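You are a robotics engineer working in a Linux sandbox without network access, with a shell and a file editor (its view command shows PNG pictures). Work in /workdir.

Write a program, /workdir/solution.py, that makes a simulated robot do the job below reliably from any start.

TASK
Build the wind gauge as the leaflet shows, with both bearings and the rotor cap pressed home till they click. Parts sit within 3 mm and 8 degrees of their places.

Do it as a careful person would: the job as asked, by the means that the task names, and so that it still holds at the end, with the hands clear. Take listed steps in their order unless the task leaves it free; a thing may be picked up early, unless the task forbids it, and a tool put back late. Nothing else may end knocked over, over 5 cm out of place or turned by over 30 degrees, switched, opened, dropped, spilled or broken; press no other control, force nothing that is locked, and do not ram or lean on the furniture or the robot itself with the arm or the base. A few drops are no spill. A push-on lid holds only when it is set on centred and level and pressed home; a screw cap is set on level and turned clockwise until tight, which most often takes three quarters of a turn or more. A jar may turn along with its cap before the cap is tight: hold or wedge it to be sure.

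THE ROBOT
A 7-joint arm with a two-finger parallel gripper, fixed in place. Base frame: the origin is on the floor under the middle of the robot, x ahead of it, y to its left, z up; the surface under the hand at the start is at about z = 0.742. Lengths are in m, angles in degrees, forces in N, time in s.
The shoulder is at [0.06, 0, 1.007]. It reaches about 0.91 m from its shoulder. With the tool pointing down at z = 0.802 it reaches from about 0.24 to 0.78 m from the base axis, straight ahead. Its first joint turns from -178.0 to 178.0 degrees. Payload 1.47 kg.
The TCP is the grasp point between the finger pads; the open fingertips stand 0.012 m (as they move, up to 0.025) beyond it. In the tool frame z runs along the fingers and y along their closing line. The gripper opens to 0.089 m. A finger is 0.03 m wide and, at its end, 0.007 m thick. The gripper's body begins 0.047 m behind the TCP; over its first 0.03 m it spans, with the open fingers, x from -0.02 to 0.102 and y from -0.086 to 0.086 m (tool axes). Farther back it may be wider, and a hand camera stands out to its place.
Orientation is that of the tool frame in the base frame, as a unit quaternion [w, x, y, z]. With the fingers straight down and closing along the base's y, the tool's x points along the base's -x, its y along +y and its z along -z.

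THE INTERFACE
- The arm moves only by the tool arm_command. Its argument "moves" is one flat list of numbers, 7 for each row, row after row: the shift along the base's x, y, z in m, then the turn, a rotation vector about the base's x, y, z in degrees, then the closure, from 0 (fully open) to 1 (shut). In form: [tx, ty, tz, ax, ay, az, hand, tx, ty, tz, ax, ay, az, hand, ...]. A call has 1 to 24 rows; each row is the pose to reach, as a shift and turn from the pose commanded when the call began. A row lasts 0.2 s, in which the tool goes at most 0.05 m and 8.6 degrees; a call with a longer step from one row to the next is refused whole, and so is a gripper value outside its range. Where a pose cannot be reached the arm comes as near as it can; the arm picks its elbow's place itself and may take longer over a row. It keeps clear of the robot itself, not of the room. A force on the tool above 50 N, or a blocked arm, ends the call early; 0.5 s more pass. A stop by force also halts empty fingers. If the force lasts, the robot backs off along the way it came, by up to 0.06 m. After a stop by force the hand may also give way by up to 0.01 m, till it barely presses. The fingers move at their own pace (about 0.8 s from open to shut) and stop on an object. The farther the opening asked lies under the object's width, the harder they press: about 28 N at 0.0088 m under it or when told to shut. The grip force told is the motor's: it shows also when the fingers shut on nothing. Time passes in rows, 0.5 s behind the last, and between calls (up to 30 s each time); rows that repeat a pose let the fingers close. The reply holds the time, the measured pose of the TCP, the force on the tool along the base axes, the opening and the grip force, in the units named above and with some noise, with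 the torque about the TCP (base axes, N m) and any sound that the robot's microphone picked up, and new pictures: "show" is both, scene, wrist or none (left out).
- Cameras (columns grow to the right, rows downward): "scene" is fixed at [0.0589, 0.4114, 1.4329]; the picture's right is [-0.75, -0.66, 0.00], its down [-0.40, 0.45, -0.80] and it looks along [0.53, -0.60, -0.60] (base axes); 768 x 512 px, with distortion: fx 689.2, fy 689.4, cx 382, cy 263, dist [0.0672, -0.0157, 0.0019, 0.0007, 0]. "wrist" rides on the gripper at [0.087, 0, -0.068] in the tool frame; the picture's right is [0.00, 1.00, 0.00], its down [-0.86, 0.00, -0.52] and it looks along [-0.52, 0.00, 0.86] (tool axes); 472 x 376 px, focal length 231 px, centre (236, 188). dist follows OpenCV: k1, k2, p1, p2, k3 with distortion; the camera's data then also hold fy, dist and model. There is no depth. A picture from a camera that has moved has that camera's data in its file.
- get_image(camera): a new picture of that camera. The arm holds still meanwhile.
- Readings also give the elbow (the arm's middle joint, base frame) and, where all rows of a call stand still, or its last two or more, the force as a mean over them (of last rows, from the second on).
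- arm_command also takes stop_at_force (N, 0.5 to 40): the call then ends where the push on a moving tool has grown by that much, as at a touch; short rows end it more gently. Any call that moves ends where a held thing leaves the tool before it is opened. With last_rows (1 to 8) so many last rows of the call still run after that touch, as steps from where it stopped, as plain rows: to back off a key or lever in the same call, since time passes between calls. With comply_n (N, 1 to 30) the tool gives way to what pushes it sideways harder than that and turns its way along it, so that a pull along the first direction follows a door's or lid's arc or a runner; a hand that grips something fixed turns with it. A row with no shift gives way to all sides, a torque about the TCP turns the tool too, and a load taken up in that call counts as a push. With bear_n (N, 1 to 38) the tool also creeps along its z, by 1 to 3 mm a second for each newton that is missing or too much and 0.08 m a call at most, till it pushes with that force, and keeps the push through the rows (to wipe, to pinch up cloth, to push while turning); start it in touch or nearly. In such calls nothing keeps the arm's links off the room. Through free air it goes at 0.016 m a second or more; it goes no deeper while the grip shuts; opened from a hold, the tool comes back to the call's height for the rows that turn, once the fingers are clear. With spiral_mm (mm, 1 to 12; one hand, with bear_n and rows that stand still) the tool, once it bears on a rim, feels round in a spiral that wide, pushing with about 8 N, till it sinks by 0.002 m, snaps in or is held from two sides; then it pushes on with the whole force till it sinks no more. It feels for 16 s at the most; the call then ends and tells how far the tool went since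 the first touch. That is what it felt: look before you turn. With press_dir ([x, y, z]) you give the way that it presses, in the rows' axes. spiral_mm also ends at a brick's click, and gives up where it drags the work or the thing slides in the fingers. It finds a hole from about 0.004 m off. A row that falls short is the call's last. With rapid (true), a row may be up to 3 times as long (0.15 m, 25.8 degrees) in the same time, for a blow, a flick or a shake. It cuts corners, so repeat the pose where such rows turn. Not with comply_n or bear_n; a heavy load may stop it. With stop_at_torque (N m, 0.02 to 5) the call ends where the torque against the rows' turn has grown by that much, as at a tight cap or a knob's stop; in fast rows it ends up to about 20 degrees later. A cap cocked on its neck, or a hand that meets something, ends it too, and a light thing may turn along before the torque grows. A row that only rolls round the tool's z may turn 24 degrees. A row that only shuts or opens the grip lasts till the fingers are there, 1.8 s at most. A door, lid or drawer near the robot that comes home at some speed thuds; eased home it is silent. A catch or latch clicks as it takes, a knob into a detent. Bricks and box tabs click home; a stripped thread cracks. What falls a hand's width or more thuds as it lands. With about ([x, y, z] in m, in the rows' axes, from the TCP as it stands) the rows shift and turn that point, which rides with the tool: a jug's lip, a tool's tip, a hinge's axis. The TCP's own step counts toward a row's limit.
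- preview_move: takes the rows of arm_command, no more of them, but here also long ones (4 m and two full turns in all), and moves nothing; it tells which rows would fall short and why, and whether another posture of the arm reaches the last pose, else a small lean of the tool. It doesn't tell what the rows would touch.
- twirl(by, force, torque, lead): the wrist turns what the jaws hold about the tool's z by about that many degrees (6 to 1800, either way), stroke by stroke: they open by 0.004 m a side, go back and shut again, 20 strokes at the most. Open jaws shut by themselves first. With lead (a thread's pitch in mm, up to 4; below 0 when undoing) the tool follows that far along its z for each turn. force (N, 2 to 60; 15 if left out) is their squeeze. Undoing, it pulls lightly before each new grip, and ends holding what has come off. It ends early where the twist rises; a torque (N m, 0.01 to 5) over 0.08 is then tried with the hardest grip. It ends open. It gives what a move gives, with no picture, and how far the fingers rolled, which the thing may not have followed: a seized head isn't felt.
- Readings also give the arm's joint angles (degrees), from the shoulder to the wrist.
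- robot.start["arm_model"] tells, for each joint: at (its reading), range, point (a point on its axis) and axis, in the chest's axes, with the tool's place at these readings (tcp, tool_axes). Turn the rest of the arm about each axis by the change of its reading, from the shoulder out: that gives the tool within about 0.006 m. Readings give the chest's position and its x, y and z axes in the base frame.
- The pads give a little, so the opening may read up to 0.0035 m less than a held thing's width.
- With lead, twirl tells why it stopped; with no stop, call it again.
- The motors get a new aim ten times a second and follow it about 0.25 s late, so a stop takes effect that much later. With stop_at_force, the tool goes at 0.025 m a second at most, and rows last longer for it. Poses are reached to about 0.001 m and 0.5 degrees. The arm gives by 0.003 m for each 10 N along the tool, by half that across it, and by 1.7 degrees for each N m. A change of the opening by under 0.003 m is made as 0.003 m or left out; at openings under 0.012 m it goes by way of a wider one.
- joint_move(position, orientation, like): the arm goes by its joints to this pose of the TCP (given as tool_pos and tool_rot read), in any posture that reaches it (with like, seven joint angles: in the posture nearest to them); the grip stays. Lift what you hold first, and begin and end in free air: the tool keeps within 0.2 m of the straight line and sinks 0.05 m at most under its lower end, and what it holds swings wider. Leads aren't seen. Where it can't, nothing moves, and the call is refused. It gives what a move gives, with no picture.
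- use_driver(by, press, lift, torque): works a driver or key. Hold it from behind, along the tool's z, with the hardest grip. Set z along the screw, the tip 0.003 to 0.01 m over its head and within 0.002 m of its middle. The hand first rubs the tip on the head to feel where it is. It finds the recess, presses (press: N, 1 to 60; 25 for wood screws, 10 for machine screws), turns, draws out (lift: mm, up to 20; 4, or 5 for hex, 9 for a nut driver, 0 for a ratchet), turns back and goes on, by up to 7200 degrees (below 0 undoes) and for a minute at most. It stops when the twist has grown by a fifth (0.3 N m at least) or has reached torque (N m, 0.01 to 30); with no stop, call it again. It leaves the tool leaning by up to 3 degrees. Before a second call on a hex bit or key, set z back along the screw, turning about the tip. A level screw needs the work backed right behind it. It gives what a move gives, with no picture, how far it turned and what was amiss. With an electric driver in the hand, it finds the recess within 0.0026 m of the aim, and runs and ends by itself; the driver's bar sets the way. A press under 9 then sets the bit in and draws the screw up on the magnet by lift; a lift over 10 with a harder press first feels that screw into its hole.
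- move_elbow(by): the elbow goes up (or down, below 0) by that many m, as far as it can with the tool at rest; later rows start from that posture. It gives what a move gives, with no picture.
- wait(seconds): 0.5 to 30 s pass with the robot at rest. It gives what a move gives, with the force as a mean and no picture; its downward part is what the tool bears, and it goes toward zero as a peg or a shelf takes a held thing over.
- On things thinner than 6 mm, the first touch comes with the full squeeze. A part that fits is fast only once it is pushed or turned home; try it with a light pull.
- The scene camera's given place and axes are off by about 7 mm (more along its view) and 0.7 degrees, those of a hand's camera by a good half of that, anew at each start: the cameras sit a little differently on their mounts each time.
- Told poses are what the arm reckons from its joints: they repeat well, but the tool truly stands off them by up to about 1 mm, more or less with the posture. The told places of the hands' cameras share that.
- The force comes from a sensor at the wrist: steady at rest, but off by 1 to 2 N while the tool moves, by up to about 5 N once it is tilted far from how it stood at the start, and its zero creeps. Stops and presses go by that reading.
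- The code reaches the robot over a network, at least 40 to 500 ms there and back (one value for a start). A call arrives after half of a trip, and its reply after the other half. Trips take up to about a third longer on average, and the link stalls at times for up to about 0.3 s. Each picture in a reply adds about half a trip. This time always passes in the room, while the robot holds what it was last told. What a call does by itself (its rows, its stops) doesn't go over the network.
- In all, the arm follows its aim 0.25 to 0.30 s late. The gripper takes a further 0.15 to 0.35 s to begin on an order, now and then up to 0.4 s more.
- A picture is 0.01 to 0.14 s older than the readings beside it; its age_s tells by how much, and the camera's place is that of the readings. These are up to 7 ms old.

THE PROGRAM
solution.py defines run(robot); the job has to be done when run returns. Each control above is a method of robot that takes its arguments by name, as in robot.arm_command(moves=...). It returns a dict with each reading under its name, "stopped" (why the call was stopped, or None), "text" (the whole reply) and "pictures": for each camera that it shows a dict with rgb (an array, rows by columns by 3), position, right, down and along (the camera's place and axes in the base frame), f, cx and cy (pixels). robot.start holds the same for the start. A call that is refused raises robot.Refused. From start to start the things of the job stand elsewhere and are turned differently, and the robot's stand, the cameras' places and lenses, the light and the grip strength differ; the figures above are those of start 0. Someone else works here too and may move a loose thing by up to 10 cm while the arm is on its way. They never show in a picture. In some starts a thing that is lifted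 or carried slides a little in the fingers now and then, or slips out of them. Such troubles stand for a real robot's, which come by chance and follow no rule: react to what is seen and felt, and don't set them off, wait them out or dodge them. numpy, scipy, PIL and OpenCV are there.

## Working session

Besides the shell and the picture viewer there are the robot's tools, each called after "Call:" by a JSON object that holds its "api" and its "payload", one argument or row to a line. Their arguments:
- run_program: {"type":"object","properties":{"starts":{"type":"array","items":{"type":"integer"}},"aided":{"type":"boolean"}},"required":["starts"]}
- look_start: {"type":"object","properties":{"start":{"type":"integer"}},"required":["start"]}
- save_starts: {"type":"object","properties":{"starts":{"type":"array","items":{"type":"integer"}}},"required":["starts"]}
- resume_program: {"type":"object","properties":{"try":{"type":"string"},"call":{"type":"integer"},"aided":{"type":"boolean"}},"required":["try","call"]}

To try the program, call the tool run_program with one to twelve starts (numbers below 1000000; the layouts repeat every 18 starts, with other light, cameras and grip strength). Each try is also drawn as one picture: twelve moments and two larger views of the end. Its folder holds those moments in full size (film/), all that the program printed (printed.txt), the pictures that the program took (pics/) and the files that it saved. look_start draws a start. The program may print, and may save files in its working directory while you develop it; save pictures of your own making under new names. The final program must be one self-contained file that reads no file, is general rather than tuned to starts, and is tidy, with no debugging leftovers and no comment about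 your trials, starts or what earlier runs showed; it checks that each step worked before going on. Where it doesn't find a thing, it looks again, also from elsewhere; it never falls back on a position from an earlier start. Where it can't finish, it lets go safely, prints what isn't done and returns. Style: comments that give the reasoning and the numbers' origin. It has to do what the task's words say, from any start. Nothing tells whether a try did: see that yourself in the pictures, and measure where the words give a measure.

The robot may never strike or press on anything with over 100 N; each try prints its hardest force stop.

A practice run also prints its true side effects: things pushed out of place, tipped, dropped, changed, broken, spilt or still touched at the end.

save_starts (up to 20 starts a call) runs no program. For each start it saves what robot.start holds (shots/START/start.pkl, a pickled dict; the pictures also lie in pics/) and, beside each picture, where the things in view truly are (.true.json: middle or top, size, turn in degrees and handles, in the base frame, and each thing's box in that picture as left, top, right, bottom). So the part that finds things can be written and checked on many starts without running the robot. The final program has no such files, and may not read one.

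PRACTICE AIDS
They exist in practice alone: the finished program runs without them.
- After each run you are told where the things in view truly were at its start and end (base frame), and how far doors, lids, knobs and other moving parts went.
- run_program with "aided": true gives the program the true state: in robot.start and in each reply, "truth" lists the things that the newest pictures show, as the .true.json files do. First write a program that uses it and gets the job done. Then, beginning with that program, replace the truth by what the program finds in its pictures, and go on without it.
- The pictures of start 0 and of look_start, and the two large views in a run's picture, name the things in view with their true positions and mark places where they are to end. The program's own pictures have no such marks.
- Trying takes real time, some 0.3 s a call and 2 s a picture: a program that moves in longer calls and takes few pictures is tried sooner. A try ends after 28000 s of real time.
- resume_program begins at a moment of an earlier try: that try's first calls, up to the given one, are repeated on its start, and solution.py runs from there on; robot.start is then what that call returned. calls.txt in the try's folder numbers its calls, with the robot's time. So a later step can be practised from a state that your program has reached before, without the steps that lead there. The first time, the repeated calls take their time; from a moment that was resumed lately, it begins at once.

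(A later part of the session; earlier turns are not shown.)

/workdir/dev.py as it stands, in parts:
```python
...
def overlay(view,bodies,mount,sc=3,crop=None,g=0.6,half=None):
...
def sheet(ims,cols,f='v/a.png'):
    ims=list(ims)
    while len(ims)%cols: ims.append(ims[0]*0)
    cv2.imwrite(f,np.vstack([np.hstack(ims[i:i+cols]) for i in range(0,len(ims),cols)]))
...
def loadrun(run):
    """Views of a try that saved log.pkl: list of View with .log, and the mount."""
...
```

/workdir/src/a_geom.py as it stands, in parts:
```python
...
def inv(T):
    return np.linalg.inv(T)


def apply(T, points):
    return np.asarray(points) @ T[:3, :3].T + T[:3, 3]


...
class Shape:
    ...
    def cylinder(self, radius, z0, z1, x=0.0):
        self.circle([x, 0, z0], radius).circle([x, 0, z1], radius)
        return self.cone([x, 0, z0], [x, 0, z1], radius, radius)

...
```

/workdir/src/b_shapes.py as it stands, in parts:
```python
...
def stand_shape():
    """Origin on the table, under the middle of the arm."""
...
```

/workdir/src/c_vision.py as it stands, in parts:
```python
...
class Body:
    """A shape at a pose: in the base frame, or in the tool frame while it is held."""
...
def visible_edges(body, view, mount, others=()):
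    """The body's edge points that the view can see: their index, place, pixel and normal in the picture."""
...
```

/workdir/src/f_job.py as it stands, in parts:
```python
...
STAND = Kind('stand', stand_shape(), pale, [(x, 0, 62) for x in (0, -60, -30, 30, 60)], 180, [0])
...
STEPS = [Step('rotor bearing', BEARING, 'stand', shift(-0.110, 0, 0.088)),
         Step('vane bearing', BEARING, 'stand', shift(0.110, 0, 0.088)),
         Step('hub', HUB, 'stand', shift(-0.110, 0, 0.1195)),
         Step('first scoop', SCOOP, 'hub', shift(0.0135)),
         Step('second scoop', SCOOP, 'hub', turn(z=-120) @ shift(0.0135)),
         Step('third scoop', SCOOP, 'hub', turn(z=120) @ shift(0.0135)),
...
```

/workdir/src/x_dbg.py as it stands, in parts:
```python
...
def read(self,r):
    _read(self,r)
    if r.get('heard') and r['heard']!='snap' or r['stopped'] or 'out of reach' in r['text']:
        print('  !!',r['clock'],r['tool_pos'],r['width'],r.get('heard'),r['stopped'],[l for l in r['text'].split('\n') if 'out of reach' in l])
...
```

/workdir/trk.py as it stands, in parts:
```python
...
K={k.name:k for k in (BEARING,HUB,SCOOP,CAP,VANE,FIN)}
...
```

View /workdir/v/a.png

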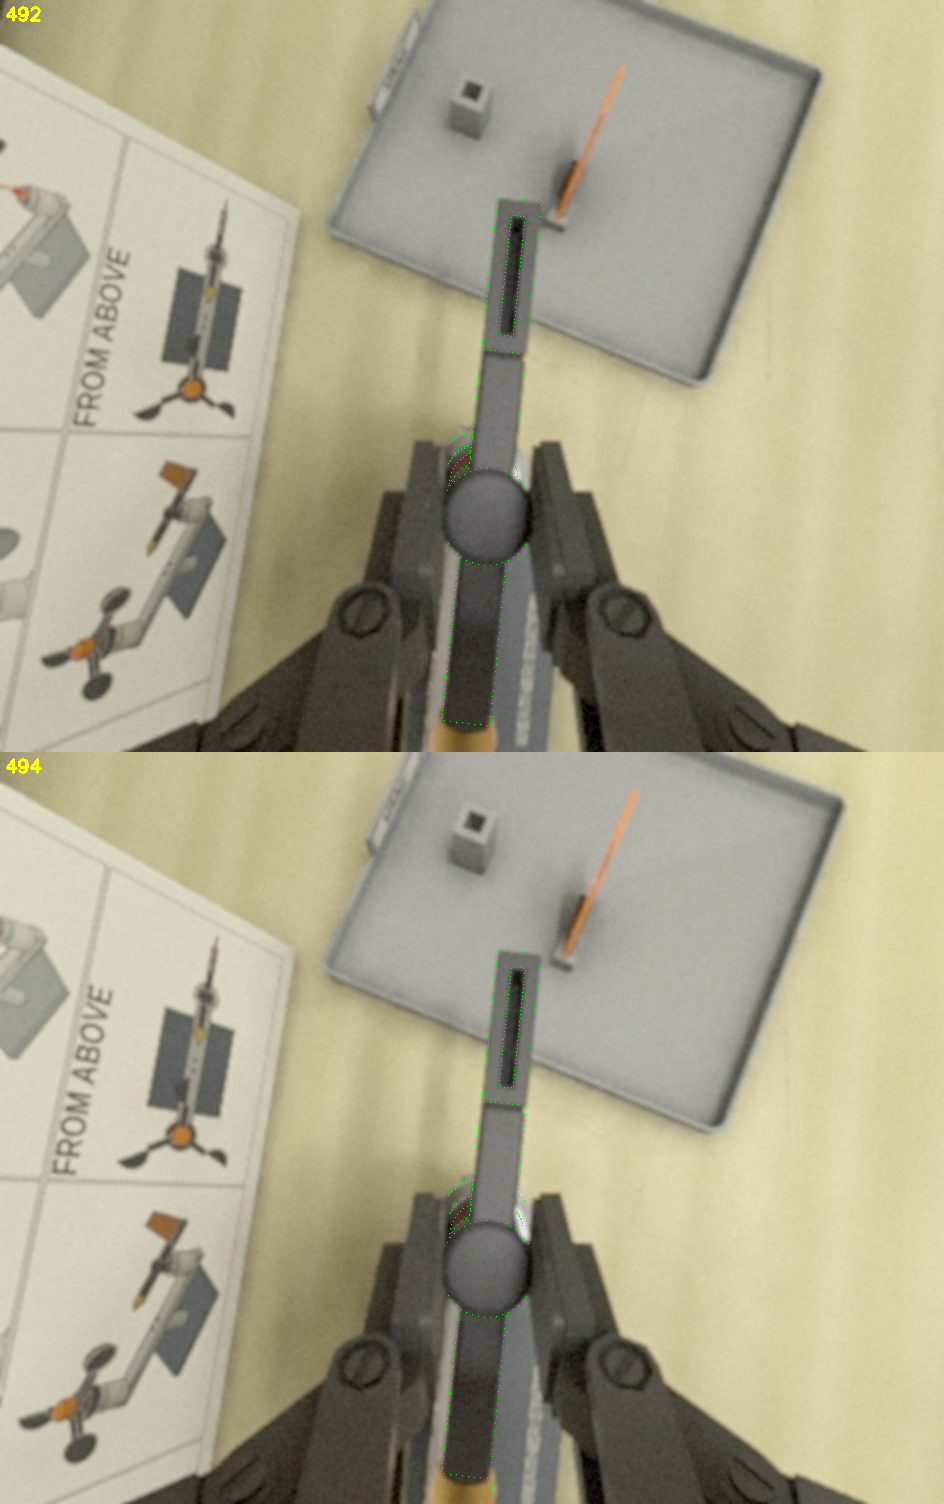

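```bash
cd /workdir && cat > t3.py <<'E'
exec(open('trk.py').read().split("if __name")[0])
sh={**{s.name:s.kind.shape for s in STEPS},'stand':STAND.shape}
for d in sorted(glob.glob('runs/019_*')):
    vs,m=loadrun(d)
    s0=[v for v in vs if 'stand' in v.log['built']][0].log['built']['stand']
    out=[];c=0
    for v,w in zip(vs,vs[1:]):
        l=v.log
        if l.get('what')=='grip': c=0
        if l.get('what')=='over':
            c+=1
            if c!=2: continue
            b={k:Body(sh[k],p) for k,p in w.log['built'].items()}
            par=dict(scoop='hub',cap='hub',fin='vane').get(l['kind'],'stand')
            sc=[*b.values(),Body(K[l['kind']].shape,l['held'],True)]
            n=len(visible_edges(b[par],v,m,sc)[0])
            x=np.sign(apply(inv(s0),v.tool[:3,3])[0])*.11
            out.append(f"{l['kind'][0]}{n}:{np.linalg.norm((apply(inv(s0)@b['stand'].pose,[x,0,.1])-[x,0,.1])[:2])*1000:.1f}")
    print(d[9:],*out[:10])
E
python t3.py
```

```text
start209 b473:0.6 b658:0.1 h576:0.1 s287:0.4 s245:0.1 s193:0.1 c124:0.4 v75:0.1 f239:0.0
start210 b518:0.4 b509:0.6 h599:0.7 s227:1.3 s243:0.4 s199:0.1 c138:0.5 v322:0.4 f240:0.3
start211 b505:0.5 b571:0.1 h653:0.2 s288:0.5 s241:0.2 s193:0.0 c140:0.3 v44:0.6 f61:2.6
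start212 b490:0.6 b588:0.3 h626:0.2 s290:0.6 s239:0.2 s200:0.0 c134:0.4 v39:1.6 v35:3.8 v44:3.3
start213 b499:0.5 b551:0.2 h649:0.1 s290:0.5 s233:0.3 s200:0.3 c137:0.2 v117:0.3 f238:0.4
start214 b546:0.4 b502:0.6 h515:0.3 s207:0.8 s239:0.2 s184:0.3 c145:0.2 v225:0.1 f230:0.3
start215 b508:0.9 b506:0.2 h649:0.4 s270:1.6 s237:0.2 s200:0.2 c140:0.5 v215:1.1 f236:0.1
start216 b497:0.4 b557:0.4 h630:0.2 s290:0.2 s234:0.9 s201:0.2 c122:0.2 v177:0.6 f299:0.3
start217 b502:1.0 b582:0.5 h666:0.4 s288:0.6 s243:0.3 s189:0.2 c144:0.6 v269:0.1 f248:0.0
start218 b493:0.6 b538:0.4 h631:0.2 s287:0.4 s238:0.3 s198:0.3 c134:0.1 v105:0.3 f223:0.4
start219 b511:0.8 b615:0.5 h658:0.1 s292:0.3 s240:0.3 s188:0.3 c131:0.4 v64:0.3 f65:2.2
start220 b497:0.4 b521:0.8 h565:0.2 s264:1.3 s244:0.2 s192:0.1 c138:0.5 v232:0.3 f62:1.3
```

```bash
cd /workdir && cat > t3.py <<'E'
exec(open('trk.py').read().split("if __name")[0])
vs,m=loadrun('runs/019_start212')
s0=[v for v in vs if 'stand' in v.log['built']][0].log['built']['stand']
cal=[v for v in vs if 'calibrate' in v.log['tag']]
sh=stand_shape().cylinder(11,13,46)
sheet([overlay(v,[Body(sh,s0)],m,sc=4,crop=apply(s0,[0,0,.03]),half=60) for v in (cal[2],cal[5])],2)
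E
python t3.py
```

```text
(no output)
```

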